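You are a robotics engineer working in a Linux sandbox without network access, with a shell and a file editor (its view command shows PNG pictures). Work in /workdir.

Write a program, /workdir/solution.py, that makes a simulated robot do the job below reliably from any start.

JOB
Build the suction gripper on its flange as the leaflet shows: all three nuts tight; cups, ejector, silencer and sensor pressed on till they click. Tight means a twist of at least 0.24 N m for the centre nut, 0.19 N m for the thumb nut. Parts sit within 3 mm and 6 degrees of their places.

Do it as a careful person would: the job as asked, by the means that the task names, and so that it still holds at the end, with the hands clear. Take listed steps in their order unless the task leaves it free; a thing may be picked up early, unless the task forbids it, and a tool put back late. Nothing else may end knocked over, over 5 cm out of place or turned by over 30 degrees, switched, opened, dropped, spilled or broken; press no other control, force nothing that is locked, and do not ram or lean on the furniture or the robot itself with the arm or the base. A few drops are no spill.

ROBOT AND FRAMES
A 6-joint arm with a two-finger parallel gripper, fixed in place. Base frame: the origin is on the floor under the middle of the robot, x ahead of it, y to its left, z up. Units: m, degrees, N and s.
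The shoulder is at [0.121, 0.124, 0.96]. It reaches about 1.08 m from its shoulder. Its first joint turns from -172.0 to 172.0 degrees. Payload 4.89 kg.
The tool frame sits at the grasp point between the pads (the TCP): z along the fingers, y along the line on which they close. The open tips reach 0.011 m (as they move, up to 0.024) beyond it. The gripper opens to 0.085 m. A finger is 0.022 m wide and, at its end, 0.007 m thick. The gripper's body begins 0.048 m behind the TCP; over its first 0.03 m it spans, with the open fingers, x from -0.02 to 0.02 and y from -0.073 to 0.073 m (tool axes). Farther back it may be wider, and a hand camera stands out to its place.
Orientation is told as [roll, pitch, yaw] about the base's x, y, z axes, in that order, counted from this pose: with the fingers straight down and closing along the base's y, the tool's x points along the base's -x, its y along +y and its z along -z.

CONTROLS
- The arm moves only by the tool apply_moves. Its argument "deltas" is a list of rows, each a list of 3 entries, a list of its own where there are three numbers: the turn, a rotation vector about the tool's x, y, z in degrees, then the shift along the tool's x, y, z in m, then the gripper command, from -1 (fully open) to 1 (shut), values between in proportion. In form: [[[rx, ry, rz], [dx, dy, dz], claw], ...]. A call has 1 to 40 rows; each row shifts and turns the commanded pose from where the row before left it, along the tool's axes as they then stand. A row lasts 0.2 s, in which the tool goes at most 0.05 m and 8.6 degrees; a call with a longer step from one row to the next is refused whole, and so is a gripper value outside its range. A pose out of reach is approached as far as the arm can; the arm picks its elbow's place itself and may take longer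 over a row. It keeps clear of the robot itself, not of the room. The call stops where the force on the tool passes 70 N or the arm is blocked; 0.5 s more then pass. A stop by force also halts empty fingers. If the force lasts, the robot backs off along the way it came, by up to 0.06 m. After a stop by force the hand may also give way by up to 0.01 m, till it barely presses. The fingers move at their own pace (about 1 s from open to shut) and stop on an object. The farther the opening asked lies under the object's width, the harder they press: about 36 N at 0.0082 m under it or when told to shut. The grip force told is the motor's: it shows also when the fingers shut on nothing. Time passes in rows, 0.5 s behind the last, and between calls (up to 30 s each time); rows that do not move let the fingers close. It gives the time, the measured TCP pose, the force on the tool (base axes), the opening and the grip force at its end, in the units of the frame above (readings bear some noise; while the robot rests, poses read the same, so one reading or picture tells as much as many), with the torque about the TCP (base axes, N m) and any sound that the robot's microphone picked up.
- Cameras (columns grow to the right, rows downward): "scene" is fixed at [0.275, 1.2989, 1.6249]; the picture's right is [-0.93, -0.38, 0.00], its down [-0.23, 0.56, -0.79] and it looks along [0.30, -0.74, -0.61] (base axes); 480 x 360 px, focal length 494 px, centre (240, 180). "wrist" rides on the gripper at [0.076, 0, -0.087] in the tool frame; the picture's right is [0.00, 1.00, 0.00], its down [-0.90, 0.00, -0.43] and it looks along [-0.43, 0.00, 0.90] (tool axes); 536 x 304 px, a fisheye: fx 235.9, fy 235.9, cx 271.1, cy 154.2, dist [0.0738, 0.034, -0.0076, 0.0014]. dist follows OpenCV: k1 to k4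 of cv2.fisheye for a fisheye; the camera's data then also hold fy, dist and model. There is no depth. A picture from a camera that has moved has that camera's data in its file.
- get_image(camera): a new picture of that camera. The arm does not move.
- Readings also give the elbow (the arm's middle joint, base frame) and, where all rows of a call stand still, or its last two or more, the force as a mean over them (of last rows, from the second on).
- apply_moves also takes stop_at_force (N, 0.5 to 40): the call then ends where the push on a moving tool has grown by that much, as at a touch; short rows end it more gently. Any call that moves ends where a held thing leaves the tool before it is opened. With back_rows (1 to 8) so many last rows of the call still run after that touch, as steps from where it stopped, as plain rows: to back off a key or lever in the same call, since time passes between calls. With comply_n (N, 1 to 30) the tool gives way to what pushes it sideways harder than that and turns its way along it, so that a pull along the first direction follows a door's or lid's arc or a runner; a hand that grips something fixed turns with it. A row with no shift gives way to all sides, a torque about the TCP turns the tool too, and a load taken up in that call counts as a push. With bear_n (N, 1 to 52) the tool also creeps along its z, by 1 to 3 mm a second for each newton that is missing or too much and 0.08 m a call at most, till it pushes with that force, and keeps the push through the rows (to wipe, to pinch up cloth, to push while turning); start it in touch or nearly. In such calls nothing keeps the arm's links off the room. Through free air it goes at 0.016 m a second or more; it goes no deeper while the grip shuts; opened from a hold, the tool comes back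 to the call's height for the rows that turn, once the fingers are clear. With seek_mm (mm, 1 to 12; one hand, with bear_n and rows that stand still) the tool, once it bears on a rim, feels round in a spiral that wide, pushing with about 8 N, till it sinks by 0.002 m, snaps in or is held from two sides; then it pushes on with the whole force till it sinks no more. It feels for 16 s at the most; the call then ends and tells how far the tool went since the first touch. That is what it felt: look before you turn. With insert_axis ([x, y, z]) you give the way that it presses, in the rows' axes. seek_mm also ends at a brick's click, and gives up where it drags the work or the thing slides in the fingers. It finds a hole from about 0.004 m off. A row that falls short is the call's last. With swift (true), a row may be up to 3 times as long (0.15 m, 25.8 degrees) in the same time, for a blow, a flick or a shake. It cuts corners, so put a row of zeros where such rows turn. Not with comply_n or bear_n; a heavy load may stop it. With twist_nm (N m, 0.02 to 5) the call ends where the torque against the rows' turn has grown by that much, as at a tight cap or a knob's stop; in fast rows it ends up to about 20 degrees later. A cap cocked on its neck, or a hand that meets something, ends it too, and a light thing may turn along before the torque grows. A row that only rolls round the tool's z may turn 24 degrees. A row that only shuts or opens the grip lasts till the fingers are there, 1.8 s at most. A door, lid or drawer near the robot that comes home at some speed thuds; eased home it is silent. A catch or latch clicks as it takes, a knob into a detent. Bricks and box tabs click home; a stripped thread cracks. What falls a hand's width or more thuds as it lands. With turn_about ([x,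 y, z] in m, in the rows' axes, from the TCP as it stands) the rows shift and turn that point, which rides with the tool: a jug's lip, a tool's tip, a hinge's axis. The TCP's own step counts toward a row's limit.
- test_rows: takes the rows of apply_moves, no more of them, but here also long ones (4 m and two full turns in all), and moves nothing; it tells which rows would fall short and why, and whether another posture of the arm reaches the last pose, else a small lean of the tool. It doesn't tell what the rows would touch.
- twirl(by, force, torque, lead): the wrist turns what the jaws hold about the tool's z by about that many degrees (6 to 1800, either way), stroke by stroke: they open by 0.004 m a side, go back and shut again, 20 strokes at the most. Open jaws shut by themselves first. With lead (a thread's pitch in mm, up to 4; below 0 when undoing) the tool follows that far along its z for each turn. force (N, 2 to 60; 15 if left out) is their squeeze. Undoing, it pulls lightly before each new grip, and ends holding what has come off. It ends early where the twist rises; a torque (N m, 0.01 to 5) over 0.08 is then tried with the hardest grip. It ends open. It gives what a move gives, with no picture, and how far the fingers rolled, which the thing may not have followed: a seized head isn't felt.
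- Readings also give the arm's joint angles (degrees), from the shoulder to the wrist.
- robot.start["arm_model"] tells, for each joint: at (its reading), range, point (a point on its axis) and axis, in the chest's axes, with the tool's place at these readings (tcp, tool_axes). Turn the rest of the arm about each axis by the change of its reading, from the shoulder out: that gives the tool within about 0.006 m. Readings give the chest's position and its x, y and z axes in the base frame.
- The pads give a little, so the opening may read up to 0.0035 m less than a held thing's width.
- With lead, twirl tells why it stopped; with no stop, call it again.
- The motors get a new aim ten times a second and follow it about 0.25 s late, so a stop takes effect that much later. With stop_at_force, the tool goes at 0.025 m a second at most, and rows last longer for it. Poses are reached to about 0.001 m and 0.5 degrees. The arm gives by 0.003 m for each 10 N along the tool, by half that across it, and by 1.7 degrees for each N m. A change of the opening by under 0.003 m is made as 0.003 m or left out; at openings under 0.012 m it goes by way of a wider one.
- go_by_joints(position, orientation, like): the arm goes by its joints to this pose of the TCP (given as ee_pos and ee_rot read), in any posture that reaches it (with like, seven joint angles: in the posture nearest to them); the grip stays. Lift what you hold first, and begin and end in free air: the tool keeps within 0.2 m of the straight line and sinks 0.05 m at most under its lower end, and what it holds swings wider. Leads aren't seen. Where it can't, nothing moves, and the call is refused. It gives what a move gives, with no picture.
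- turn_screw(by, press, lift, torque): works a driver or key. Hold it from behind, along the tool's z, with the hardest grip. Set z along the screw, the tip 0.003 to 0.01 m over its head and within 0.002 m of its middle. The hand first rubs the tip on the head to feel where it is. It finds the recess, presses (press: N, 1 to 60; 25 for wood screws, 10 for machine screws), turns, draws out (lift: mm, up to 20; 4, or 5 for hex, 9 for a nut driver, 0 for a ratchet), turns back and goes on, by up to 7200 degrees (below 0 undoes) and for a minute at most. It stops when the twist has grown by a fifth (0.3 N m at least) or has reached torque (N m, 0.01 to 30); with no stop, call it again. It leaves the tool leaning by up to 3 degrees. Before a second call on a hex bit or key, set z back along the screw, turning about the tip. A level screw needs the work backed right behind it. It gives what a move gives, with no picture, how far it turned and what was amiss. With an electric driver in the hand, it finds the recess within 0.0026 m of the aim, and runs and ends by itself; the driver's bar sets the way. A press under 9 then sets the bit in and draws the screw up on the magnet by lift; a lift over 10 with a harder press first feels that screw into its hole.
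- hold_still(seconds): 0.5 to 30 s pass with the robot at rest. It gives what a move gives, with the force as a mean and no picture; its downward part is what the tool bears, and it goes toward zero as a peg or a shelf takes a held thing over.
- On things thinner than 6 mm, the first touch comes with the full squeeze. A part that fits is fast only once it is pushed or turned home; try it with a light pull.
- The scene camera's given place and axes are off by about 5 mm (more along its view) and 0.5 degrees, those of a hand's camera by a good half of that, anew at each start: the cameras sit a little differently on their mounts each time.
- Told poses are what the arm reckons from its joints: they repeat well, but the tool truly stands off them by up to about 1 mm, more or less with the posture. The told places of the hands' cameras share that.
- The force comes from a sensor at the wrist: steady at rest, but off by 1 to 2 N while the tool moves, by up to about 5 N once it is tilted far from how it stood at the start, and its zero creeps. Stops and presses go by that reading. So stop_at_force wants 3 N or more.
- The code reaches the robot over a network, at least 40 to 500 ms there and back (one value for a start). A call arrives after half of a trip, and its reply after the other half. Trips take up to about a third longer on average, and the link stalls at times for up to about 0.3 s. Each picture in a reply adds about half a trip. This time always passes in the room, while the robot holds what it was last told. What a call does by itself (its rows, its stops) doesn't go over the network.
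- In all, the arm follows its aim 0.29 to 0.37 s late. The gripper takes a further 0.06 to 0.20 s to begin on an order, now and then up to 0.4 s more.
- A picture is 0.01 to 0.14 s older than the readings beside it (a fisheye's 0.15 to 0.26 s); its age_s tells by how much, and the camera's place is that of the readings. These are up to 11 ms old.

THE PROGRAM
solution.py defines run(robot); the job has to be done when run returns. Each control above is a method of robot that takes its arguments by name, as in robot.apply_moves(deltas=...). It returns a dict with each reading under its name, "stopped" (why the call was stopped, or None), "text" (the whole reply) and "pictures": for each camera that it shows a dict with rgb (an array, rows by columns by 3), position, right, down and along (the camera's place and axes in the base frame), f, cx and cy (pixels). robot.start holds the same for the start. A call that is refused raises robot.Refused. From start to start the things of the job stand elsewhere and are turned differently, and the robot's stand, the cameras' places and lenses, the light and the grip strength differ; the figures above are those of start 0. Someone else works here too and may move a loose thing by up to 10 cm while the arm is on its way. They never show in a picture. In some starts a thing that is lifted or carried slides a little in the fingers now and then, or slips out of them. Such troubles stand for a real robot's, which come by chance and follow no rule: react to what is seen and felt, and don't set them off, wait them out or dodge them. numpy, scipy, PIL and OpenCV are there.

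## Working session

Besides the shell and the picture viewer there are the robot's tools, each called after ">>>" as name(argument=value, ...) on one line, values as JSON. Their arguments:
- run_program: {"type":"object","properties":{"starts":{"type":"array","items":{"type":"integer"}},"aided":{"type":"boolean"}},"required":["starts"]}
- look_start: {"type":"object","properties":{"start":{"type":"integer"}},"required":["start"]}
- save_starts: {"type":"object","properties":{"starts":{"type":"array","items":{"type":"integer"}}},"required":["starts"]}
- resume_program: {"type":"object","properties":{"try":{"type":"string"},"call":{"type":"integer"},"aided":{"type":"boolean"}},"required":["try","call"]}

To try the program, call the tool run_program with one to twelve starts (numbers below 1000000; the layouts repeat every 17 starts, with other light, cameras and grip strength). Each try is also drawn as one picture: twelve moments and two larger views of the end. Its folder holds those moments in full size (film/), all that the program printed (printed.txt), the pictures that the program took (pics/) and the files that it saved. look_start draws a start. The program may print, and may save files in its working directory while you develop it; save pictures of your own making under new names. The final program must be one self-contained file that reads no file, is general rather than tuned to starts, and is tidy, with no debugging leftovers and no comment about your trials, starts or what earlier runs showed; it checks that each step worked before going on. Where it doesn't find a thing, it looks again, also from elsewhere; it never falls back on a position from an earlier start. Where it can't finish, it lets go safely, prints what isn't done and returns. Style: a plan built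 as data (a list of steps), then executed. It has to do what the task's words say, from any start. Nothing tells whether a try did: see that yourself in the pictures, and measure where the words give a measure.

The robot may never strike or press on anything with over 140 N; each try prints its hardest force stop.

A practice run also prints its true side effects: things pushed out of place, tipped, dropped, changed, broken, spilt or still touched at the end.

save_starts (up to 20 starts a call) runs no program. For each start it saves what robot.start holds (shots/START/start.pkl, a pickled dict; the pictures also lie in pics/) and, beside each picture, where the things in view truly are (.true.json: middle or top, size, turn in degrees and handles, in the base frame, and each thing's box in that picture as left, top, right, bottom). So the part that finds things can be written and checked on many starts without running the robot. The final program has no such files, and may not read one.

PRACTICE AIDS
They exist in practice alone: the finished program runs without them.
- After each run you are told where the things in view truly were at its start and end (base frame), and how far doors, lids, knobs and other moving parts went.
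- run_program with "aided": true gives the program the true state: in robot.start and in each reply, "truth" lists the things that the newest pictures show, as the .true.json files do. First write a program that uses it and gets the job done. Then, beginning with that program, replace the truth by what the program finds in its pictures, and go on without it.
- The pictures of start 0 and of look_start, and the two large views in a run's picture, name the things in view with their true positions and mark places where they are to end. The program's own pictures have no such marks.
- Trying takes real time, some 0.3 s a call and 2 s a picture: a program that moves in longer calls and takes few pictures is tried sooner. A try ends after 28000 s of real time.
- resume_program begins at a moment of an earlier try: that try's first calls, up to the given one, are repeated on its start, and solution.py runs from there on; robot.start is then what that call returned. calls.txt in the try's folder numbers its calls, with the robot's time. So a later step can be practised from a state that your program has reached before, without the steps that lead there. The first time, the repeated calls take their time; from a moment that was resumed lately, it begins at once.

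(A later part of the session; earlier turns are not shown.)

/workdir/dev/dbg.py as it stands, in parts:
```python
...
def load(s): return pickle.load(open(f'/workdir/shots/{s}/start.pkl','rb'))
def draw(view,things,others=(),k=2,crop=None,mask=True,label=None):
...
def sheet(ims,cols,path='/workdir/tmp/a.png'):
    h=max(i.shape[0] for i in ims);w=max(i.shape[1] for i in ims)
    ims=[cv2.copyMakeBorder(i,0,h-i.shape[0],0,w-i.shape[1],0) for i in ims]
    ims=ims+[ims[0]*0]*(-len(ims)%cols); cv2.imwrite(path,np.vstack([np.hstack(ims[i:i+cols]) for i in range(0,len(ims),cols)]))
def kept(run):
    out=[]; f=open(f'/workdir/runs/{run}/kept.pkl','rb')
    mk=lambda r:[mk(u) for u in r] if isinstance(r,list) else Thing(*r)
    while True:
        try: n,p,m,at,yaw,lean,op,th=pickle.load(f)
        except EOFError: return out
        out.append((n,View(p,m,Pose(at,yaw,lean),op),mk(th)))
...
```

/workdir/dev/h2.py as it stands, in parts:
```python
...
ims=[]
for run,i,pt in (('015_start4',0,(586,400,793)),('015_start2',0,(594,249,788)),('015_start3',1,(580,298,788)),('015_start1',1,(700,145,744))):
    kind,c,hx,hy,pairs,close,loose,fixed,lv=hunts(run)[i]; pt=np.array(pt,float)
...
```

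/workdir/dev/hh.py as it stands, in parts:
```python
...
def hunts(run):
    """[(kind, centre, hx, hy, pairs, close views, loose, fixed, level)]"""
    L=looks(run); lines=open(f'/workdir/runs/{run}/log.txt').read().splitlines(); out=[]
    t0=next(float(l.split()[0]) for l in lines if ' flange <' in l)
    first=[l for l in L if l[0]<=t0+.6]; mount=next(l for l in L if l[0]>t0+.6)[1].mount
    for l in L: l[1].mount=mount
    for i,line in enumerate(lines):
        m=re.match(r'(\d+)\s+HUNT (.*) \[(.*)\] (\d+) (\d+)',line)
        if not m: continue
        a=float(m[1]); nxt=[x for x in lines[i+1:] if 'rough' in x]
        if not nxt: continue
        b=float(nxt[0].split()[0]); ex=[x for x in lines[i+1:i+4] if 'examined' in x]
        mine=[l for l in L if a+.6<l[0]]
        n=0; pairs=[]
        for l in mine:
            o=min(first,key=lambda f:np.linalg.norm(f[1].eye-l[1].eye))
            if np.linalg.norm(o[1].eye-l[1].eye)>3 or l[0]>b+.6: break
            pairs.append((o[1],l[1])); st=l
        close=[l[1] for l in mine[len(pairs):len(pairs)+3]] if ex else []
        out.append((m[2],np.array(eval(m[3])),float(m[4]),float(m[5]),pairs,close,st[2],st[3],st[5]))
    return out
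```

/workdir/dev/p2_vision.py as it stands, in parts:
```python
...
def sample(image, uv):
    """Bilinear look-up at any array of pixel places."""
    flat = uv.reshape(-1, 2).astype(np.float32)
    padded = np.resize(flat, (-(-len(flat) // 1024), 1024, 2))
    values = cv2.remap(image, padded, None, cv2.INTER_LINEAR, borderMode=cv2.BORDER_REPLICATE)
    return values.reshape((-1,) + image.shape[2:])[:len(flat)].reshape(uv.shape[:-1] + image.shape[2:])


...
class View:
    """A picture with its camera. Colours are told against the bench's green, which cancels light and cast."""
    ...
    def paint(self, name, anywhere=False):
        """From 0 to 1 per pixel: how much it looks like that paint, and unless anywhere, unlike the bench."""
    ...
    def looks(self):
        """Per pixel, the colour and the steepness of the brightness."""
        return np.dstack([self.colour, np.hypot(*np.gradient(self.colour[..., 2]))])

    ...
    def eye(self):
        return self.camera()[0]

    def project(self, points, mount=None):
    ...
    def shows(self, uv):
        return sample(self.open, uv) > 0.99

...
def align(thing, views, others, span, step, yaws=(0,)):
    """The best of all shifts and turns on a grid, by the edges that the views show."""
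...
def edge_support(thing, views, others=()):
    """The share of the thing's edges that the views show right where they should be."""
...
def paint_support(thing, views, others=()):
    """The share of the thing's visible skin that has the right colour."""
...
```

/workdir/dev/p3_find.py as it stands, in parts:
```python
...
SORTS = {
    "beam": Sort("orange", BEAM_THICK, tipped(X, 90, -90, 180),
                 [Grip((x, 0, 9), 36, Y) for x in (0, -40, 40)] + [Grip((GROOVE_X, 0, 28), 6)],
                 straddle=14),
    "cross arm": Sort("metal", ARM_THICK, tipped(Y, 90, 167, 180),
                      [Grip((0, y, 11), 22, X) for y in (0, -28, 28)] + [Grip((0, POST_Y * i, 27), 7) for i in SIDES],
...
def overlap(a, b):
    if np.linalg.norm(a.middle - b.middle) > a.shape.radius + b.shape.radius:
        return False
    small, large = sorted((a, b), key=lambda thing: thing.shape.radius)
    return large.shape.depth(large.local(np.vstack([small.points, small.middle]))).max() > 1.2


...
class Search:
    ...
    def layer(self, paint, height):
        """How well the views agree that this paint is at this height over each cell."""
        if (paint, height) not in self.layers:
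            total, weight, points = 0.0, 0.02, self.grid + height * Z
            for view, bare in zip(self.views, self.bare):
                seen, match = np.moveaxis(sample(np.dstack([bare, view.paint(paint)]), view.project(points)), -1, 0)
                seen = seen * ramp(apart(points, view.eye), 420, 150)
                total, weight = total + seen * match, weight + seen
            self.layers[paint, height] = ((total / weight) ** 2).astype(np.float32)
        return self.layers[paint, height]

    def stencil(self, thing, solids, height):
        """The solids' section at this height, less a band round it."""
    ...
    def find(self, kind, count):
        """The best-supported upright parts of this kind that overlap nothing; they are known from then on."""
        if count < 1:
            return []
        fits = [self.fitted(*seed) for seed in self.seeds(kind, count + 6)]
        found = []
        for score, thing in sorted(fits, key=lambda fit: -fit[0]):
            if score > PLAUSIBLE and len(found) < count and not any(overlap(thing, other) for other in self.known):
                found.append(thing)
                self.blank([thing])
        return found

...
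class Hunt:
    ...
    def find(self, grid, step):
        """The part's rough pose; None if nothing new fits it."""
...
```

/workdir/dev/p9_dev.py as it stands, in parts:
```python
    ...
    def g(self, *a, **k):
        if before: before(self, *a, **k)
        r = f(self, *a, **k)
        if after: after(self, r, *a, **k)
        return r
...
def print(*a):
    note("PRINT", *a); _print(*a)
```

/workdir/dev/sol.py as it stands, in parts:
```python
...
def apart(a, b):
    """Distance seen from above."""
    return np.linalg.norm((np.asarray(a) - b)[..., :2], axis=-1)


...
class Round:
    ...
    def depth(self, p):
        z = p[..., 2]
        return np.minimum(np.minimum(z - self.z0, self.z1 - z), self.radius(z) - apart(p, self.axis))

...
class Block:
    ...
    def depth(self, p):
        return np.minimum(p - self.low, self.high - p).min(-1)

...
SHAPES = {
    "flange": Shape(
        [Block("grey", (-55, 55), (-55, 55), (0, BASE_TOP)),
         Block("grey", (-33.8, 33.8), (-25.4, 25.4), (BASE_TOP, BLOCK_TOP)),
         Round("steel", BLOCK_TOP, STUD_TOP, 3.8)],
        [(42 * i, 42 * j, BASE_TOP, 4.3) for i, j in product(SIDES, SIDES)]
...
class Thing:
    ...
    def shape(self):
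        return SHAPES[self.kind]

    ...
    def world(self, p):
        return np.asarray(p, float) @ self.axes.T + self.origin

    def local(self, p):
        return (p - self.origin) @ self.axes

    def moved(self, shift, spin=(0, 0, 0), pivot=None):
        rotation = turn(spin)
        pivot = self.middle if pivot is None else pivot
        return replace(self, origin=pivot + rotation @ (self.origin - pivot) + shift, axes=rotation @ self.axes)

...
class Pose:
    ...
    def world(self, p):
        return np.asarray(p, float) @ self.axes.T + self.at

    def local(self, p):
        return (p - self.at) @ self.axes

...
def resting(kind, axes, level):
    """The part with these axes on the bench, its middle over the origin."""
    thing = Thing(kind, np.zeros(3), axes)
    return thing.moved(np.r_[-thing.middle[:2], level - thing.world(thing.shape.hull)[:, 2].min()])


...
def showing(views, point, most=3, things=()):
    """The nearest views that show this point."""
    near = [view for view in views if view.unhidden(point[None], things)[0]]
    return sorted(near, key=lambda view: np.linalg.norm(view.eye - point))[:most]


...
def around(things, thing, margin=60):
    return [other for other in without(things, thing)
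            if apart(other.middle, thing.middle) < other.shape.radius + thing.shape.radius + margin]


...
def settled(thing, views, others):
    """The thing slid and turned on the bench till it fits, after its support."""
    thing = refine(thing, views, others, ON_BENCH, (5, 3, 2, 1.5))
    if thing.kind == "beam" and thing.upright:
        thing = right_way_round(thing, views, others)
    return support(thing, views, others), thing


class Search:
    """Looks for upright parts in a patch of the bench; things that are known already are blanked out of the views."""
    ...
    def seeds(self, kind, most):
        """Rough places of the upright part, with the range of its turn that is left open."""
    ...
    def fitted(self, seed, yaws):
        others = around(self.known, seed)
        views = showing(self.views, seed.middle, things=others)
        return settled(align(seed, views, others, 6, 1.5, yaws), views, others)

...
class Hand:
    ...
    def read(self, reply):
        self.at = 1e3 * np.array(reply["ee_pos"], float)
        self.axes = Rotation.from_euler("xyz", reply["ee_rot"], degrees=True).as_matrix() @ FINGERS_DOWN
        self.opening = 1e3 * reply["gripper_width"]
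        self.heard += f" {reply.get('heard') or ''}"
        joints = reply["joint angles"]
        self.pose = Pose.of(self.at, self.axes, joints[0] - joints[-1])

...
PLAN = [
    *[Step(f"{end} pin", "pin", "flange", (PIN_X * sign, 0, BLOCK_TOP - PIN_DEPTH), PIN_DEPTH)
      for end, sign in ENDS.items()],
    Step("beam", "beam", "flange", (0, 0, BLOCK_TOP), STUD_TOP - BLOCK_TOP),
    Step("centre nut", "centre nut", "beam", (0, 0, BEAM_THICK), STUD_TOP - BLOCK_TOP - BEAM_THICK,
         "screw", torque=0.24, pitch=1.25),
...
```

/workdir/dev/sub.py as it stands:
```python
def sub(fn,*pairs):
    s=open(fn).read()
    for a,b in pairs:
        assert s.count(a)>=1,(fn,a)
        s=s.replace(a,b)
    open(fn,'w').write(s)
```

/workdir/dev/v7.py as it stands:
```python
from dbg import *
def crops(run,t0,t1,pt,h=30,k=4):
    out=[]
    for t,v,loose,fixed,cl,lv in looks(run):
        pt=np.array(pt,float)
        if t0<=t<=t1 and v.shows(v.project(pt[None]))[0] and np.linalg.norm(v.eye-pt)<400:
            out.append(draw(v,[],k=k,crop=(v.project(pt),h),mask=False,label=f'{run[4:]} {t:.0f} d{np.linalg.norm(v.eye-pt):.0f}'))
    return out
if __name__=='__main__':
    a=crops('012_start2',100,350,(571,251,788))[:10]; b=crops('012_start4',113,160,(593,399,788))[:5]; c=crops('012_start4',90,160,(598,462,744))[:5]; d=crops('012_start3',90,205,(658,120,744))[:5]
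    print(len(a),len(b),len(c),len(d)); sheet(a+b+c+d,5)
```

View /workdir/tmp/a.png

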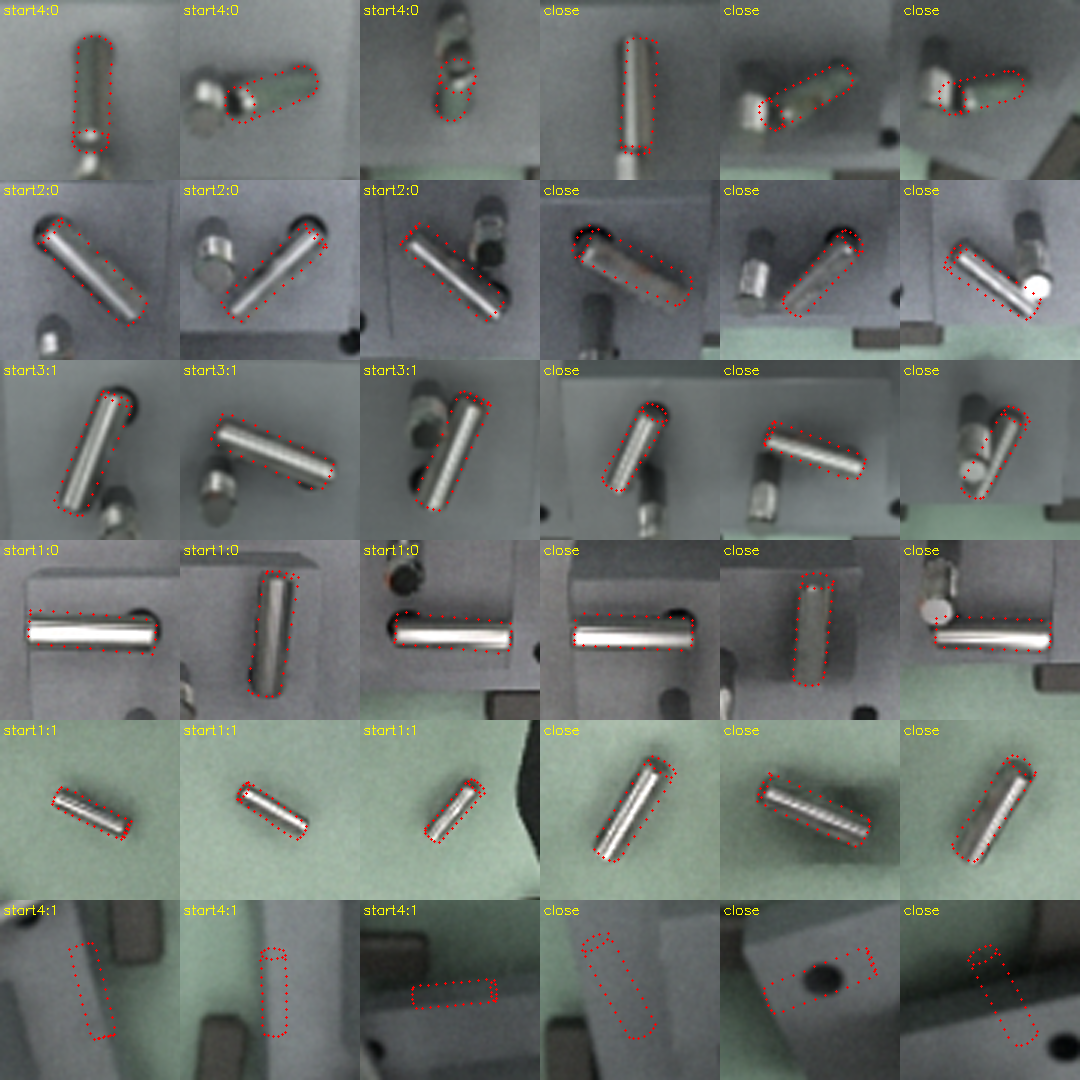

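```bash
cd /workdir/dev; cat > h4.py <<'E'
from v7 import *
L=looks('015_start3')
for t,v,loose,fixed,cl,lv in L:
    if t in [l[0] for l in L if 55<l[0]<200][::6]: print(round(t),[p.origin.round() for p in loose if p.kind=='pin'])
loose,fixed,lv=L[20][2],L[20][3],L[20][5]
p=resting('pin',np.eye(3),lv).moved(np.array([535,126,0.]))
mount=L[20][1].mount
vs=[l[1] for l in L if 27<l[0]<60]
for v in vs: v.mount=mount
oth=around(loose+fixed,p); sv=showing(vs,p.middle,things=oth)
s,f=settled(align(p,sv,oth,4,1),sv,oth); print(s,f.origin,[ (round(edge_support(f,[v],oth),2),round(paint_support(f,[v],oth),2)) for v in sv])
S=Search(vs,fixed+[q for q in loose if q.kind!='pin'],fixed[0].axes,fixed[0].world((0,60,0)),540,340)
for sd in S.seeds('pin',8):
    s,f2=S.fitted(*sd); print(round(s,2),f2.origin.round())
sheet([draw(v,[f],oth,k=4,crop=(v.project(f.middle),25),mask=False) for v in sv]+crops('015_start3',120,196,f.middle,25)[:9],6)
E
python h4.py
```

```text
60 []
94 [array([646., 179., 740.])]
113 [array([646., 179., 740.])]
145 [array([646., 179., 740.])]
165 [array([646., 179., 740.])]
185 [array([646., 179., 740.])]
0.5358995708484751 [535.64595905 125.9520375  739.81063368] [(np.float64(0.73), np.float64(0.84)), (np.float64(0.78), np.float64(0.83)), (np.float64(0.67), np.float64(0.3))]
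0.0 [768. 241. 740.]
0.67 [646. 179. 740.]
0.04 [641. -76. 740.]
0.28 [894. 582. 740.]
0.1 [850.  21. 740.]
0.06 [627. 128. 740.]
0.1 [972. 158. 740.]
0.12 [632. 111. 740.]
```

View /workdir/tmp/a.png

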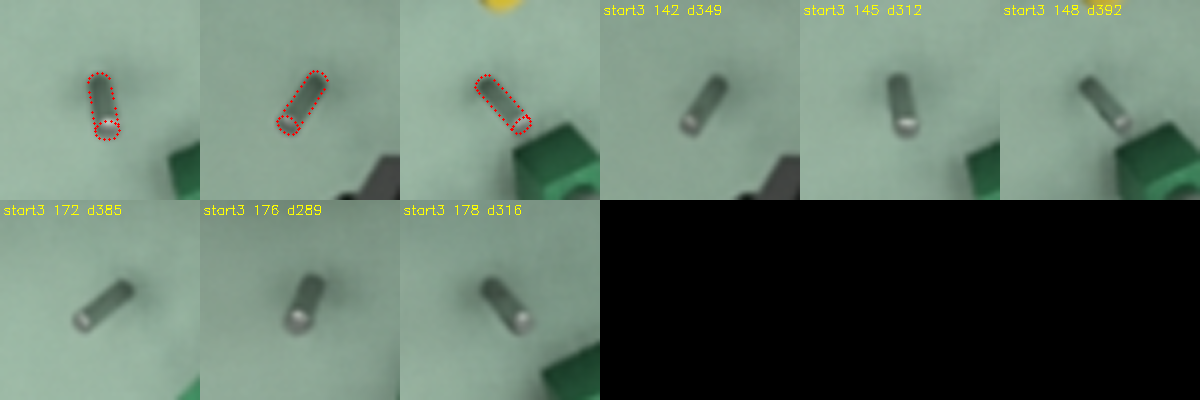

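```bash
cd /workdir/dev; cat >> h4.py <<'E'
kind='pin'; self=S
sort, model = SORTS[kind], resting(kind, np.eye(3), self.level)
solids = model.shape.solids
height = 2 * round((model.world(np.concatenate([s.hull for s in solids]))[:, 2].mean() - self.level) / 2)
lay=self.layer(sort.paint, height)
sc=cv2.filter2D(lay, -1, self.stencil(model, solids, height), borderType=cv2.BORDER_CONSTANT)
i,j=np.unravel_index(apart(S.grid,p.middle).argmin(),sc.shape); print(height,sc[i-2:i+3,j-2:j+3].round(2),lay[i-2:i+3,j-2:j+3].round(2),S.ground[i,j])
best=sc*S.ground
peaks = np.argwhere((best == ndimage.maximum_filter(best, 7)) & (best > 0.08))
print([(round(float(best[tuple(c)]),2),S.grid[tuple(c)][:2].round().tolist()) for c in sorted(peaks, key=lambda cell: -best[tuple(cell)])[:16]])
im=np.dstack([S.ground*.3,np.clip(sc*2,0,1),lay])*255
cv2.imwrite('/workdir/tmp/a.png',cv2.resize(im.astype(np.uint8).transpose(1,0,2),None,fx=2.5,fy=2.5))
E
python h4.py | tail -14; diff <(sed -n '/def seeds/,/def fitted/p' old2/p3_find.py) <(sed -n '/def seeds/,/def fitted/p' p3_find.py)
```

```text
0.1 [850.  21. 740.]
0.06 [627. 128. 740.]
0.1 [972. 158. 740.]
0.12 [632. 111. 740.]
14 [[ 0.18  0.17  0.1  -0.   -0.06]
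 [ 0.26  0.33  0.34  0.27  0.17]
 [ 0.29  0.41  0.48  0.46  0.33]
 [ 0.11  0.19  0.3   0.34  0.28]
 [-0.07 -0.04  0.04  0.11  0.11]] [[0.22 0.21 0.21 0.07 0.01]
 [0.67 0.69 0.67 0.61 0.14]
 [0.46 0.62 0.65 0.69 0.72]
 [0.22 0.32 0.64 0.73 0.56]
 [0.13 0.06 0.06 0.22 0.21]] True
[(0.77, [770.0, 230.0]), (0.71, [645.0, 178.0]), (0.59, [647.0, -72.0]), (0.59, [901.0, 585.0]), (0.59, [845.0, 25.0]), (0.58, [633.0, 130.0]), (0.57, [980.0, 162.0]), (0.48, [633.0, 105.0]), (0.48, [535.0, 126.0]), (0.45, [873.0, 578.0]), (0.43, [730.0, -92.0]), (0.42, [773.0, 260.0]), (0.42, [852.0, -10.0]), (0.39, [730.0, 83.0]), (0.35, [690.0, -92.0]), (0.35, [943.0, 157.0])]
1,3c1,3
<     def seeds(self, kind, axes, most):
<         """Rough places of the part resting with these axes, with the range of its turn that is left open."""
<         sort, model = SORTS[kind], resting(kind, axes, self.level)
---
>     def seeds(self, kind, most):
>         """Rough places of the upright part, with the range of its turn that is left open."""
>         sort, model = SORTS[kind], resting(kind, np.eye(3), self.level)
6,8c6,7
<         spun = model.shape.round and abs(axes[2, 2]) > 0.9
<         step = 360.0 if spun else min(15.0, 600 / model.shape.radius)
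<         turned = [model.moved(0, yaw * Z) for yaw in spread(0, sort.period if model.upright else 360, step)]
---
>         step = 360.0 if model.shape.round else min(15.0, 600 / model.shape.radius)
>         turned = [model.moved(0, yaw * Z) for yaw in spread(0, sort.period, step)]
15,16c14,15
<             for end in sort.alike if model.upright or spun else (0, 180):
<                 yield seed.moved(0, end * Z), (0,) if spun else np.linspace(-step, step, 7)
---
>             for end in sort.alike:
>                 yield seed.moved(0, end * Z), (0,) if model.shape.round else np.linspace(-step, step, 7)
```

View /workdir/tmp/a.png

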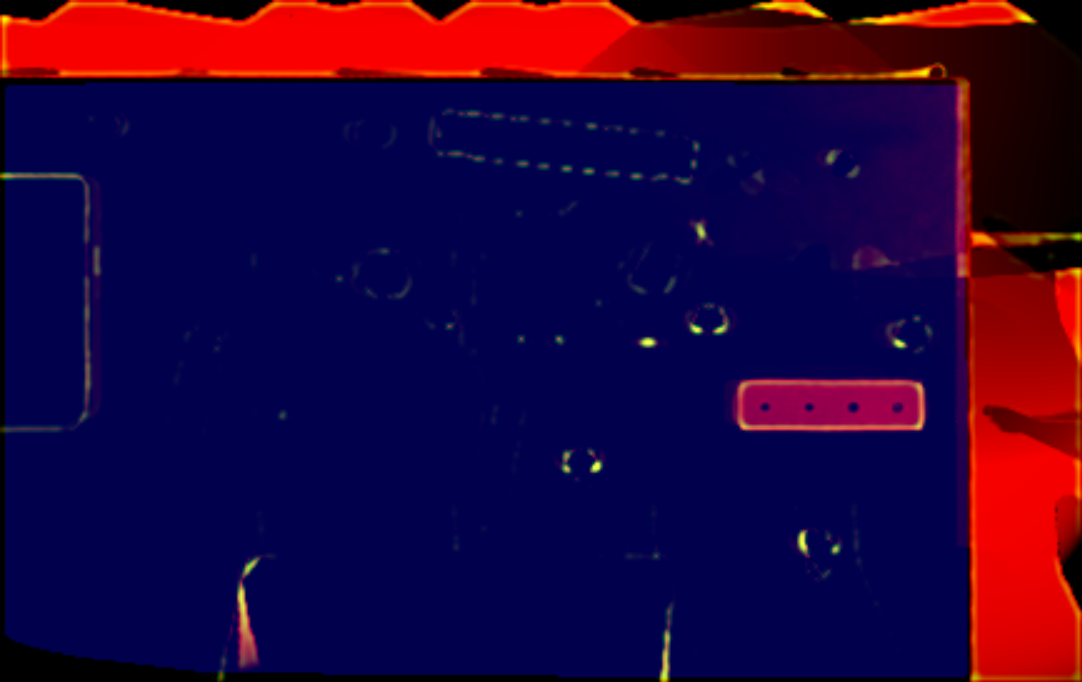

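```bash
cd /workdir/dev; python - <<'E'
from sub import sub
sub('p3_find.py',("total, weight, points = 0.0, 0.02, self.grid","total, weight, points = 0.0, 0.15, self.grid"),
("fits = [self.fitted(*seed) for seed in self.seeds(kind, count + 6)]","fits = [self.fitted(*seed) for seed in self.seeds(kind, count + round(4 + 150 / SHAPES[kind].radius))]"))
E
cat > r1.py <<'E'
from dbg import *
from multiprocessing import Pool
W=Counter(s.kind for s in PLAN)
def one(run):
    try:
        lines=open(f'/workdir/runs/{run}/log.txt').read().splitlines(); L=looks(run)
        t0=next(float(l.split()[0]) for l in lines if ' flange <' in l)
    except Exception as e: return None
    first=[l for l in L if l[0]<=t0+.6]; nxt=[l for l in L if l[0]>t0+.6]
    if not nxt: return None
    vs=[l[1] for l in first[-10:]]; fixed=nxt[0][3][:3]
    for v in vs: v.mount=nxt[0][1].mount
    t=time.time()
    S=Search(vs,fixed,fixed[0].axes,fixed[0].world((0,60,0)),540,340); out=[]
    for kind in SORTS:
        fits=[]; f0=S.fitted
        def rec(*a): fits.append(f0(*a)); return fits[-1]
        S.fitted=rec; found=S.find(kind,W[kind]); del S.fitted
        n=len(SORTS[kind].alike)
        rank=max([min(i for i,(s,f) in enumerate(fits) if apart(f.middle,g.middle)<3)//n for g in found],default=-1)+1-W[kind]
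        lo=min([s for s,f in fits if f in found],default=0); hi=max([s for s,f in fits if not any(overlap(f,g) for g in S.known)],default=0)
        if len(found)<W[kind] or rank>1 or lo<.5 or hi>.36: out.append(f'{kind} {len(found)}/{W[kind]} r{rank} lo{lo:.2f} hi{hi:.2f}')
    return f'{run} {time.time()-t:.0f}s '+'; '.join(out)
runs=sorted(os.path.basename(os.path.dirname(p)) for p in glob.glob('/workdir/runs/*/kept.pkl'))
runs=[r for r in runs if int(r[:3])>=int(sys.argv[1])]
cv2.setNumThreads(1)
with Pool(2) as p:
    for r in p.imap(one,runs):
        if r: print(r,flush=True)
E
OMP_NUM_THREADS=1 timeout 570 python r1.py 9
```

```text
010_start25 5s beam 1/1 r0 lo0.68 hi0.68; cross arm 2/2 r0 lo0.66 hi0.70; cup 4/4 r0 lo0.64 hi0.73
010_start32 5s beam 1/1 r0 lo0.76 hi0.76; cross arm 2/2 r0 lo0.62 hi0.70; cup 4/4 r0 lo0.64 hi0.72
011_start18 5s beam 1/1 r0 lo0.82 hi0.82; cross arm 2/2 r0 lo0.70 hi0.74; cup 4/4 r0 lo0.66 hi0.77; pin 2/2 r2 lo0.68 hi0.23
011_start19 4s beam 1/1 r0 lo0.64 hi0.64; cross arm 2/2 r0 lo0.56 hi0.62; cup 4/4 r0 lo0.61 hi0.66
011_start20 5s beam 1/1 r0 lo0.75 hi0.75; cross arm 2/2 r0 lo0.70 hi0.72; cup 4/4 r0 lo0.65 hi0.76
011_start25 5s beam 1/1 r0 lo0.69 hi0.69; cross arm 2/2 r0 lo0.66 hi0.71; cup 4/4 r0 lo0.65 hi0.72
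012_start1 5s beam 1/1 r0 lo0.82 hi0.82; cross arm 2/2 r0 lo0.71 hi0.73; cup 4/4 r0 lo0.68 hi0.74; pin 2/2 r2 lo0.68 hi0.28
012_start2 5s beam 1/1 r0 lo0.72 hi0.72; cross arm 2/2 r0 lo0.64 hi0.67; cup 4/4 r0 lo0.66 hi0.72
012_start3 5s beam 1/1 r0 lo0.72 hi0.72; cross arm 2/2 r0 lo0.66 hi0.68; cup 4/4 r0 lo0.64 hi0.72; pin 2/2 r2 lo0.56 hi0.26
012_start4 5s beam 1/1 r0 lo0.66 hi0.66; cross arm 2/2 r0 lo0.61 hi0.61; cup 4/4 r0 lo0.54 hi0.72
013_start100 5s beam 1/1 r0 lo0.77 hi0.77; cross arm 2/2 r0 lo0.67 hi0.68; cup 4/4 r0 lo0.65 hi0.75
013_start101 6s beam 1/1 r0 lo0.74 hi0.74; cross arm 2/2 r0 lo0.63 hi0.72; cup 4/4 r0 lo0.65 hi0.73; thumb nut 2/2 r0 lo0.60 hi0.40; pin 2/2 r0 lo0.81 hi0.48
013_start102 5s beam 1/1 r0 lo0.74 hi0.74; cross arm 2/2 r0 lo0.69 hi0.72; cup 4/4 r0 lo0.63 hi0.71; sensor 0/1 r-1 lo0.00 hi0.00
013_start103 5s beam 1/1 r0 lo0.79 hi0.79; cross arm 2/2 r0 lo0.66 hi0.68; cup 4/4 r0 lo0.64 hi0.77; pin 2/2 r2 lo0.58 hi0.26
013_start104 5s beam 1/1 r0 lo0.73 hi0.73; cross arm 2/2 r0 lo0.59 hi0.68; cup 4/4 r0 lo0.65 hi0.73
013_start105 5s beam 1/1 r0 lo0.70 hi0.70; cross arm 2/2 r0 lo0.62 hi0.69; cup 4/4 r0 lo0.65 hi0.72
013_start106 6s beam 1/1 r0 lo0.72 hi0.72; cross arm 2/2 r0 lo0.66 hi0.66; cup 4/4 r0 lo0.62 hi0.77
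013_start107 6s beam 1/1 r0 lo0.66 hi0.66; cross arm 2/2 r0 lo0.63 hi0.64; cup 4/4 r0 lo0.65 hi0.75
013_start108 5s beam 1/1 r0 lo0.72 hi0.72; cross arm 2/2 r0 lo0.68 hi0.79; cup 4/4 r0 lo0.62 hi0.79
013_start109 5s beam 1/1 r0 lo0.73 hi0.73; cross arm 2/2 r0 lo0.68 hi0.78; cup 4/4 r0 lo0.63 hi0.72
013_start110 5s beam 1/1 r0 lo0.74 hi0.74; cross arm 2/2 r0 lo0.66 hi0.73; cup 4/4 r0 lo0.66 hi0.75
013_start111 5s beam 1/1 r0 lo0.74 hi0.74; cross arm 2/2 r0 lo0.66 hi0.68; cup 4/4 r0 lo0.63 hi0.76
014_start2 5s beam 1/1 r0 lo0.73 hi0.73; cross arm 2/2 r0 lo0.64 hi0.67; cup 4/4 r0 lo0.65 hi0.71
014_start4 5s beam 1/1 r0 lo0.66 hi0.66; cross arm 2/2 r0 lo0.60 hi0.61; cup 4/4 r0 lo0.55 hi0.71
015_start1 5s beam 1/1 r0 lo0.83 hi0.83; cross arm 2/2 r0 lo0.71 hi0.73; cup 4/4 r0 lo0.68 hi0.74; pin 2/2 r2 lo0.66 hi0.28
015_start2 5s beam 1/1 r0 lo0.73 hi0.73; cross arm 2/2 r0 lo0.64 hi0.68; cup 4/4 r0 lo0.65 hi0.71
015_start3 5s beam 1/1 r0 lo0.71 hi0.71; cross arm 2/2 r0 lo0.65 hi0.68; cup 4/4 r0 lo0.63 hi0.73; pin 2/2 r3 lo0.54 hi0.28
015_start4 5s beam 1/1 r0 lo0.66 hi0.66; cross arm 2/2 r0 lo0.61 hi0.61; cup 4/4 r0 lo0.54 hi0.72
```

```bash
cd /workdir/dev; python - <<'E'
from sub import sub
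sub('p3_find.py',("""    return large.shape.depth(large.local(np.vstack([small.points, small.middle]))).max() > 1.2""",
"""    return large.shape.depth(large.local(small.world(small.shape.points - 2 * small.shape.normals))).max() > -0.8"""))
E
grep flange ../runs/013_start102/log.txt; cat > h5.py <<'E'
from v7 import *
def survey(run):
    lines=open(f'/workdir/runs/{run}/log.txt').read().splitlines(); L=looks(run)
    t0=next(float(l.split()[0]) for l in lines if ' flange <' in l)
    first=[l for l in L if l[0]<=t0+.6]; nxt=[l for l in L if l[0]>t0+.6]
    vs=[l[1] for l in first[-10:]]
    for v in vs: v.mount=nxt[0][1].mount
    return vs,nxt[0][2],nxt[0][3][:3]
if __name__=='__main__':
    vs,loose,fixed=survey('013_start102'); print([p.origin for p in loose if p.kind=='sensor'])
    ims=[draw(v,loose,[],k=1,mask=False) for v in vs[:2]+vs[-2:]]
    vs,loose,fixed=survey('013_start101')
    S=Search(vs,fixed+loose,fixed[0].axes,fixed[0].world((0,60,0)),540,340)
    s,f=max((S.fitted(*sd) for sd in S.seeds('pin',12)),key=lambda x:x[0]); print(s,f.origin)
    ims+=[draw(v,[f],[],k=3,crop=(v.project(f.middle),50),mask=False) for v in showing(vs,f.middle,2)]
    sheet(ims,2)
E
python h5.py
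```

```text
60 flange <flange [684.6,284.9,739.7] t0> [0.7,-2.4,2.5,-0.,-0.1,0.1] {'sensor': 1}
[]
0.48191460471907566 [900.12259962 452.62110409 739.81063368]
```

View /workdir/tmp/a.png

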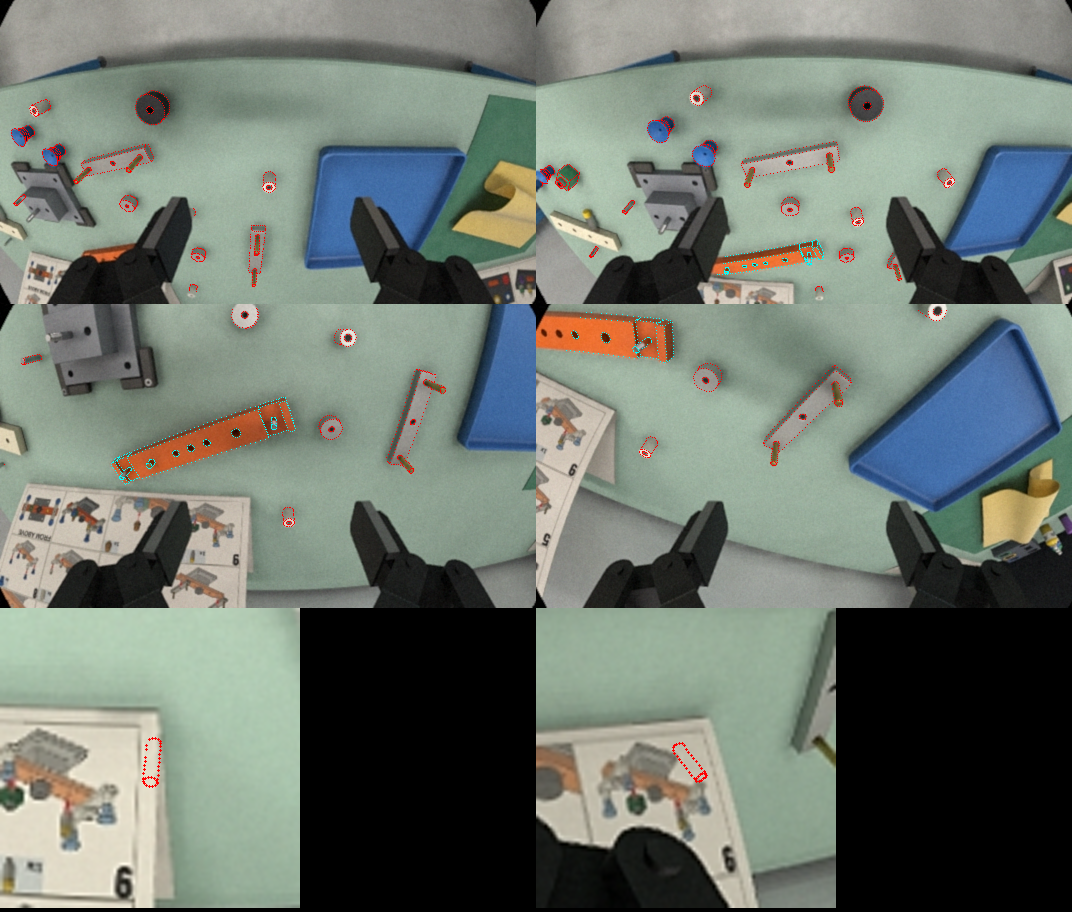

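```bash
cd /workdir/dev; cat > h6.py <<'E'
from h5 import *
vs,loose,fixed=survey('013_start102')
S=Search(vs,fixed+loose,fixed[0].axes,fixed[0].world((0,60,0)),540,340)
lay=S.layer('yellow',44); i,j=np.unravel_index((lay*S.ground).argmax(),lay.shape); print(lay[i,j],S.grid[i,j])
for f in glob.glob('/workdir/shots/0/pics/*.true.json'):
    d=json.load(open(f)); print([t for t in (d if isinstance(d,list) else d.get('things',d)) if 'sensor' in str(t)])
pt=S.grid[i,j]+44*Z
ims=[]
for v in showing(vs,pt,6):
    uv=v.project(pt); print(np.linalg.norm(v.eye-pt).round(),sample(v.colour,uv[None]).round(2),sample(v.paint('yellow'),uv[None]))
    ims.append(draw(v,[],k=4,crop=(uv,30),mask=False))
sheet(ims,3)
E
python h6.py
```

```text
0.097778134 [734.89878303  19.94503714 739.71063368]
[]
[]
227.0 [[0.02 0.   0.02]] [0.]
256.0 [[ 0.24 -0.68 -0.26]] [1.]
342.0 [[-0.01 -0.01 -0.03]] [0.]
362.0 [[ 0.12 -0.09 -0.31]] [0.]
585.0 [[ 0.16 -0.04  0.26]] [0.]
```

View /workdir/tmp/a.png

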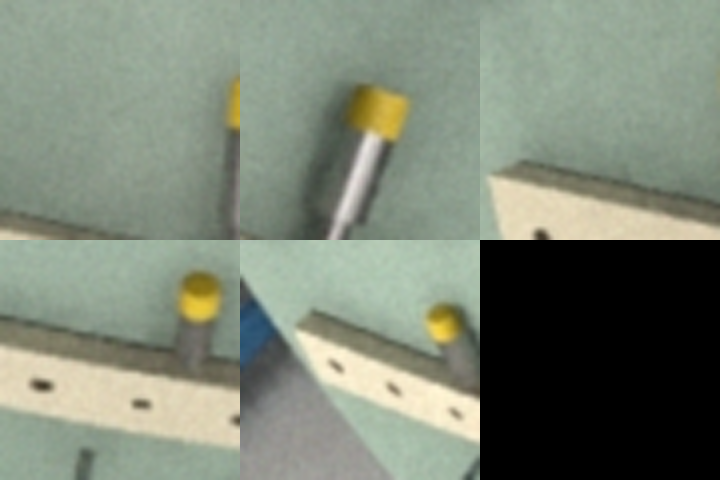

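```bash
cd /workdir/dev; ls ../runs/013_start102 ../runs/013_start102/pics | head -50; cat > h7.py <<'E'
from v7 import *
ims=[]
pt=np.array([735,45,750.])
s=load(0)
for k in ('scene','wrist'):
    v=View(s['pictures'][k]); ims.append(draw(v,[],k=3,crop=(v.project(pt),40),mask=False,label='start0 '+k))
for j in sorted(glob.glob('/workdir/runs/013_start102/pics/*.json'))[:12]:
    p=json.load(open(j)); p['rgb']=cv2.imread(j[:-4]+'png')[...,::-1]; v=View(p)
    if v.shows(v.project(pt[None]))[0]: ims.append(draw(v,[],k=3,crop=(v.project(pt),40),mask=False,label=os.path.basename(j)))
sheet(ims,5)
E
python h7.py
```

```text
../runs/013_start102:
calls.txt
film
film.png
kept.pkl
log.txt
pics
printed.txt
solution.py

../runs/013_start102/pics:
000_scene.json
000_scene.png
000_wrist.json
000_wrist.png
001_scene.json
001_scene.png
004_wrist.json
004_wrist.png
008_wrist.json
008_wrist.png
012_wrist.json
012_wrist.png
016_wrist.json
016_wrist.png
025_wrist.json
025_wrist.png
028_wrist.json
028_wrist.png
032_wrist.json
032_wrist.png
035_wrist.json
035_wrist.png
039_wrist.json
039_wrist.png
042_wrist.json
042_wrist.png
046_wrist.json
046_wrist.png
049_wrist.json
049_wrist.png
053_wrist.json
053_wrist.png
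056_wrist.json
056_wrist.png
060_wrist.json
060_wrist.png
076_wrist.json
076_wrist.png
```

View /workdir/tmp/a.png

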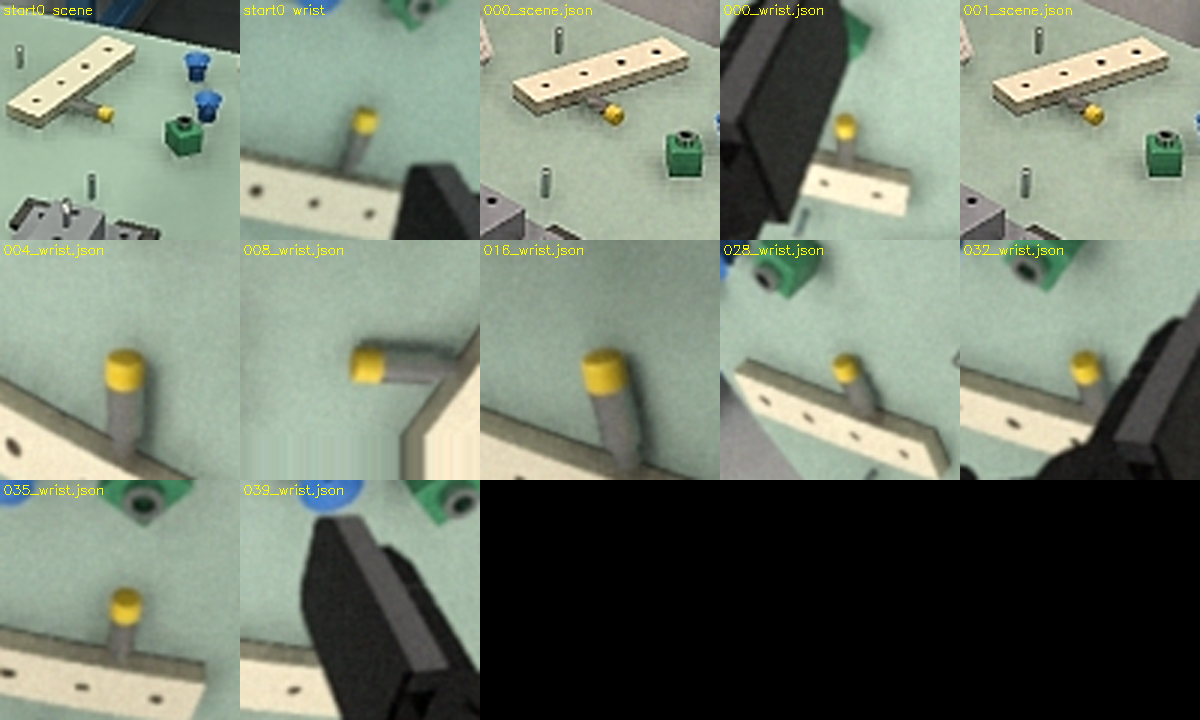

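```bash
cd /workdir/dev; sed -n '/def find(self/,/def leaflet/p' old2/p3_find.py; sed -n '/def take_stock/,/def confirm/p' old2/p6_job.py; python - <<'E'
import json,glob,collections
for s in range(17):
    seen={}
    for f in glob.glob(f'/workdir/shots/{s}/pics/*.true.json'):
        d=json.load(open(f))
        for t in (d if isinstance(d,list) else d.get('things',[])):
            if 'middle' in t: seen[(t.get('name') or t.get('what'),tuple(t['middle']))]=t
    z=collections.defaultdict(set)
    for (n,m) in seen: z[n].add(round(m[2]*1000))
    print(s,{k.split()[-1]:sorted(v) for k,v in z.items()})
E
grep -l "sensor.*t90\|t90>" ../runs/0{0,1}*/log.txt | head -20
```

```text
    def find(self, kind, count, rests):
        """The best-supported parts of this kind that overlap nothing; they are known from then on."""
        if count < 1:
            return []
        fits = [self.fitted(*seed) for axes in rests for seed in self.seeds(kind, axes, count + 6)]
        found = []
        for score, thing in sorted(fits, key=lambda fit: -fit[0]):
            if score > self.ENOUGH and len(found) < count and not any(overlap(thing, other) for other in self.known):
                found.append(thing)
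                self.blank([thing])
        return found

    def leaflet(self):
    def take_stock(self, views, centre, half_x, half_y):
        """Brings what is known of a patch of the bench up to date with these views."""
        room, axes, doubtful = self.room, self.room.flange.axes, []

        def within(points):
            return (abs((points - centre) @ axes[:, :2]) < (half_x, half_y)).all(-1)

        for part in [part for part in room.loose if within(part.middle)]:
            others = around(room.things, part)
            near = [view for view in showing(views, part.middle, things=others)
                    if view.unhidden(part.points, others).mean() > 0.5]
            if near:
                score, fit = max((settled(part.moved(0, end * Z), near, others) for end in SORTS[part.kind].alike),
                                 key=lambda fit: fit[0])
                part.origin, part.axes = fit.origin, fit.axes
                if score < PLAUSIBLE:
                    room.loose.remove(part)
                    doubtful.append((score, part))
        search = Search(views, room.things, axes, centre, half_x, half_y)
        for kind, sort in SORTS.items():
            room.loose += search.find(kind, self.missing(kind), [np.eye(3)])
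        for kind, sort in SORTS.items():
            room.loose += search.find(kind, self.missing(kind), sort.fallen)
        for score, part in doubtful:
            if self.missing(part.kind) and score > FAINT and not any(overlap(part, other) for other in room.loose):
                room.loose.append(part)
                search.blank([part])
            elif self.missing(part.kind):
                room.lose(part)
        room.clutter = np.concatenate([room.clutter[~within(room.clutter)], search.clutter()])

    def missing(self, kind):
        return self.wanted[kind] - sum(part.kind == kind for part in self.room.loose)

    def search_round(self, place):
        flange = self.room.flange
        views = [self.hand.look(place + flange.axes @ (side * 70, -20, 0), 290, flange.yaw + 90, slant=12)
                 for side in SIDES]
        self.take_stock(views, place, 220, 180)

    def search_work(self, kind):
        """Looks under the work from all sides, and on top of it."""
        room, flange = self.room, self.room.flange
        views = [self.hand.look(flange.world((side * 90, 0, 0)), 230, flange.yaw + 90 + side * way, slant=35)
                 for side, way in ((-1, 90), (-1, 0), (1, 0), (1, 90))]
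        self.take_stock(views, flange.origin, 260, 180)
        for height in LEDGES:
            search = SearchOnTop(views, room.things, flange.axes, flange.origin + height * Z, 150, 90)
            room.loose += search.find(kind, self.missing(kind), [np.eye(3), *SORTS[kind].fallen])

    def search_for(self, kind):
        """Looks ever more widely till a part of this kind is known."""
        wider = [lambda: self.take_stock(self.survey(), *self.work_area()), lambda: self.search_work(kind),
                 lambda: self.take_stock(self.survey(100), *self.work_area())]
        while self.missing(kind) == self.wanted[kind]:
            if self.room.lost_at:
                self.search_round(self.room.lost_at.pop())
            elif wider:
                wider.pop(0)()
            else:
                raise GiveUp(f"no {kind} was found")

    def confirm(self, part):
0 {}
1 {}
2 {}
3 {}
4 {}
5 {}
6 {}
7 {}
8 {}
9 {}
10 {}
11 {}
12 {}
13 {}
14 {}
15 {}
16 {}
../runs/010_start25/log.txt
../runs/012_start2/log.txt
../runs/012_start3/log.txt
../runs/012_start4/log.txt
../runs/015_start1/log.txt
../runs/015_start4/log.txt
```

```bash
cd /workdir/dev; head -c 500 /workdir/shots/0/pics/000_scene.true.json; echo; grep -n "t90>" ../runs/010_start25/log.txt | head -5; ls ../runs | tr '\n' ' '
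```

```text
{"time_s": 0.0, "things": [{"name": "dowel pin", "centre": [0.7, 0.181, 0.754], "size": [0.008, 0.008, 0.028], "yaw": 147.0, "tilt": 0, "foot_top_z": [0.74, 0.768]}, {"name": "dowel pin", "centre": [0.865, -0.019, 0.754], "size": [0.008, 0.008, 0.028], "yaw": 108.0, "tilt": 0, "foot_top_z": [0.74, 0.768]}, {"name": "gripper beam", "centre": [0.83, 0.388, 0.757], "size": [0.25, 0.036, 0.034], "yaw": -71.0, "tilt": 0, "foot_top_z": [0.74, 0.774], "box": [159, 168, 187, 233]}, {"name": "cross arm",
187:1385   confirm sensor <sensor [582.1,396.7,747.8] t90> [-0.5,-0.1,0.] 0.48
002_start1 003_start0 004_start7 005_start0 005_start4 005_start5 006_start10 006_start11 006_start12 006_start13 006_start15 006_start4 006_start6 006_start9 007_start1 007_start11 007_start14 007_start16 007_start2 007_start3 007_start7 007_start8 008_start1 008_start7 009_start17 009_start21 009_start22 009_start24 009_start25 009_start27 009_start29 009_start32 010_start25 010_start32 011_start18 011_start19 011_start20 011_start25 012_start1 012_start2 012_start3 012_start4 013_start100 013_start101 013_start102 013_start103 013_start104 013_start105 013_start106 013_start107 013_start108 013_start109 013_start110 013_start111 014_start2 014_start4 015_start1 015_start2 015_start3 015_start4 
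```

```bash
cd /workdir/dev; python - <<'E'
import json,glob,collections
for s in range(17):
    seen={}
    for f in glob.glob(f'/workdir/shots/{s}/pics/*.true.json'):
        for t in json.load(open(f))['things']:
            if 'centre' in t: seen[(t['name'],tuple(t['centre']))]=t
    print(s,len(seen),[(n,c,t['tilt']) for (n,c),t in seen.items() if t.get('tilt',0)>3], sorted({n for n,c in seen}-{'dowel pin','gripper beam','cross arm','spacer sleeve','centre nut','thumb nut','suction cup'}))
E
sed -n 183,200p ../runs/010_start25/log.txt | cut -c1-150; grep -i sensor ../runs/009_start17/log.txt | cut -c1-150
```

```text
0 16 [] []
1 16 [] ['vacuum ejector']
2 16 [] []
3 16 [] []
4 16 [] ['vacuum ejector']
5 16 [] []
6 16 [] ['silencer', 'vacuum ejector']
7 16 [] []
8 16 [] []
9 16 [] ['silencer', 'vacuum ejector']
10 16 [] []
11 16 [] []
12 16 [] []
13 16 [] []
14 16 [] []
15 16 [] []
16 16 [] ['silencer', 'vacuum ejector']
1366     heard thud
1374   feel sensor None 
1374   LOSE <sensor [586.9,293.6,788.] t0>
1374   LOOK ROUND [586.9,293.7,740.]
1385   confirm sensor <sensor [582.1,396.7,747.8] t90> [-0.5,-0.1,0.] 0.48
1396   grip sensor <G L28 c14> w 15.60 off [0.2,-0.2,0.1]
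1397   set_down sensor <P [585.4,452.6,779.9] y-4 L-62>
1406     stopped stopped in row 6: the force on the tool changed by as much as was asked; the commanded pose now lies on the row's line, as far along 
1413   confirm sensor <sensor [566.3,454.2,740.] t0> [0.4,-0.7,0.] 0.21
1420   grip sensor <G L0 c0> w 15.60 off [0.,-0.3,-0.5]
1428     stopped stopped in row 3: the force on the tool changed by as much as was asked; the commanded pose now lies on the row's line, as far along 
1445     seek [2.1,4.8,-1.8] w 15.60 F [-1.8,0.4,6.8]  
1452     seek [2.5,3.4,-11.7] w 15.60 F [0.3,-0.4,0.4]  stopped in row 3: it sank and 
1469     seek [-4.3,-2.7,-3.6] w 15.60 F [-3.4,-1.6,8.6]  
1469   lowered [2.5,6.,5.9] w 15.60
1472     bear28 [0.5,0.2,-4.6] w 15.60 F [-8.6,-2.8,26.4]  
1482   feel sensor None 
1482   LOSE <sensor [586.9,293.6,788.] t0>
sight sensor [778.84,40.,747.81] 169.86 by [0.36,-0.21,0.] 0.54
take sensor lean 30 cost 14.02 off [-0.29,0.41,0.76] w 15.70 F [-0.6,1.,-0.1] 35.30
relay sensor -60.00 gap 1.31 True
sight sensor [684.22,-23.1,740.04] 34.81 by [-1.1,0.73,0.] 0.46
take sensor lean 0 cost 0.00 off [0.27,-0.02,-0.35] w 16.00 F [-0.2,0.1,0.6] 34.90
  done sensor [-0.07,-0.16,0.] -0.00 sup 0.79 0.40 t 1207.00
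```

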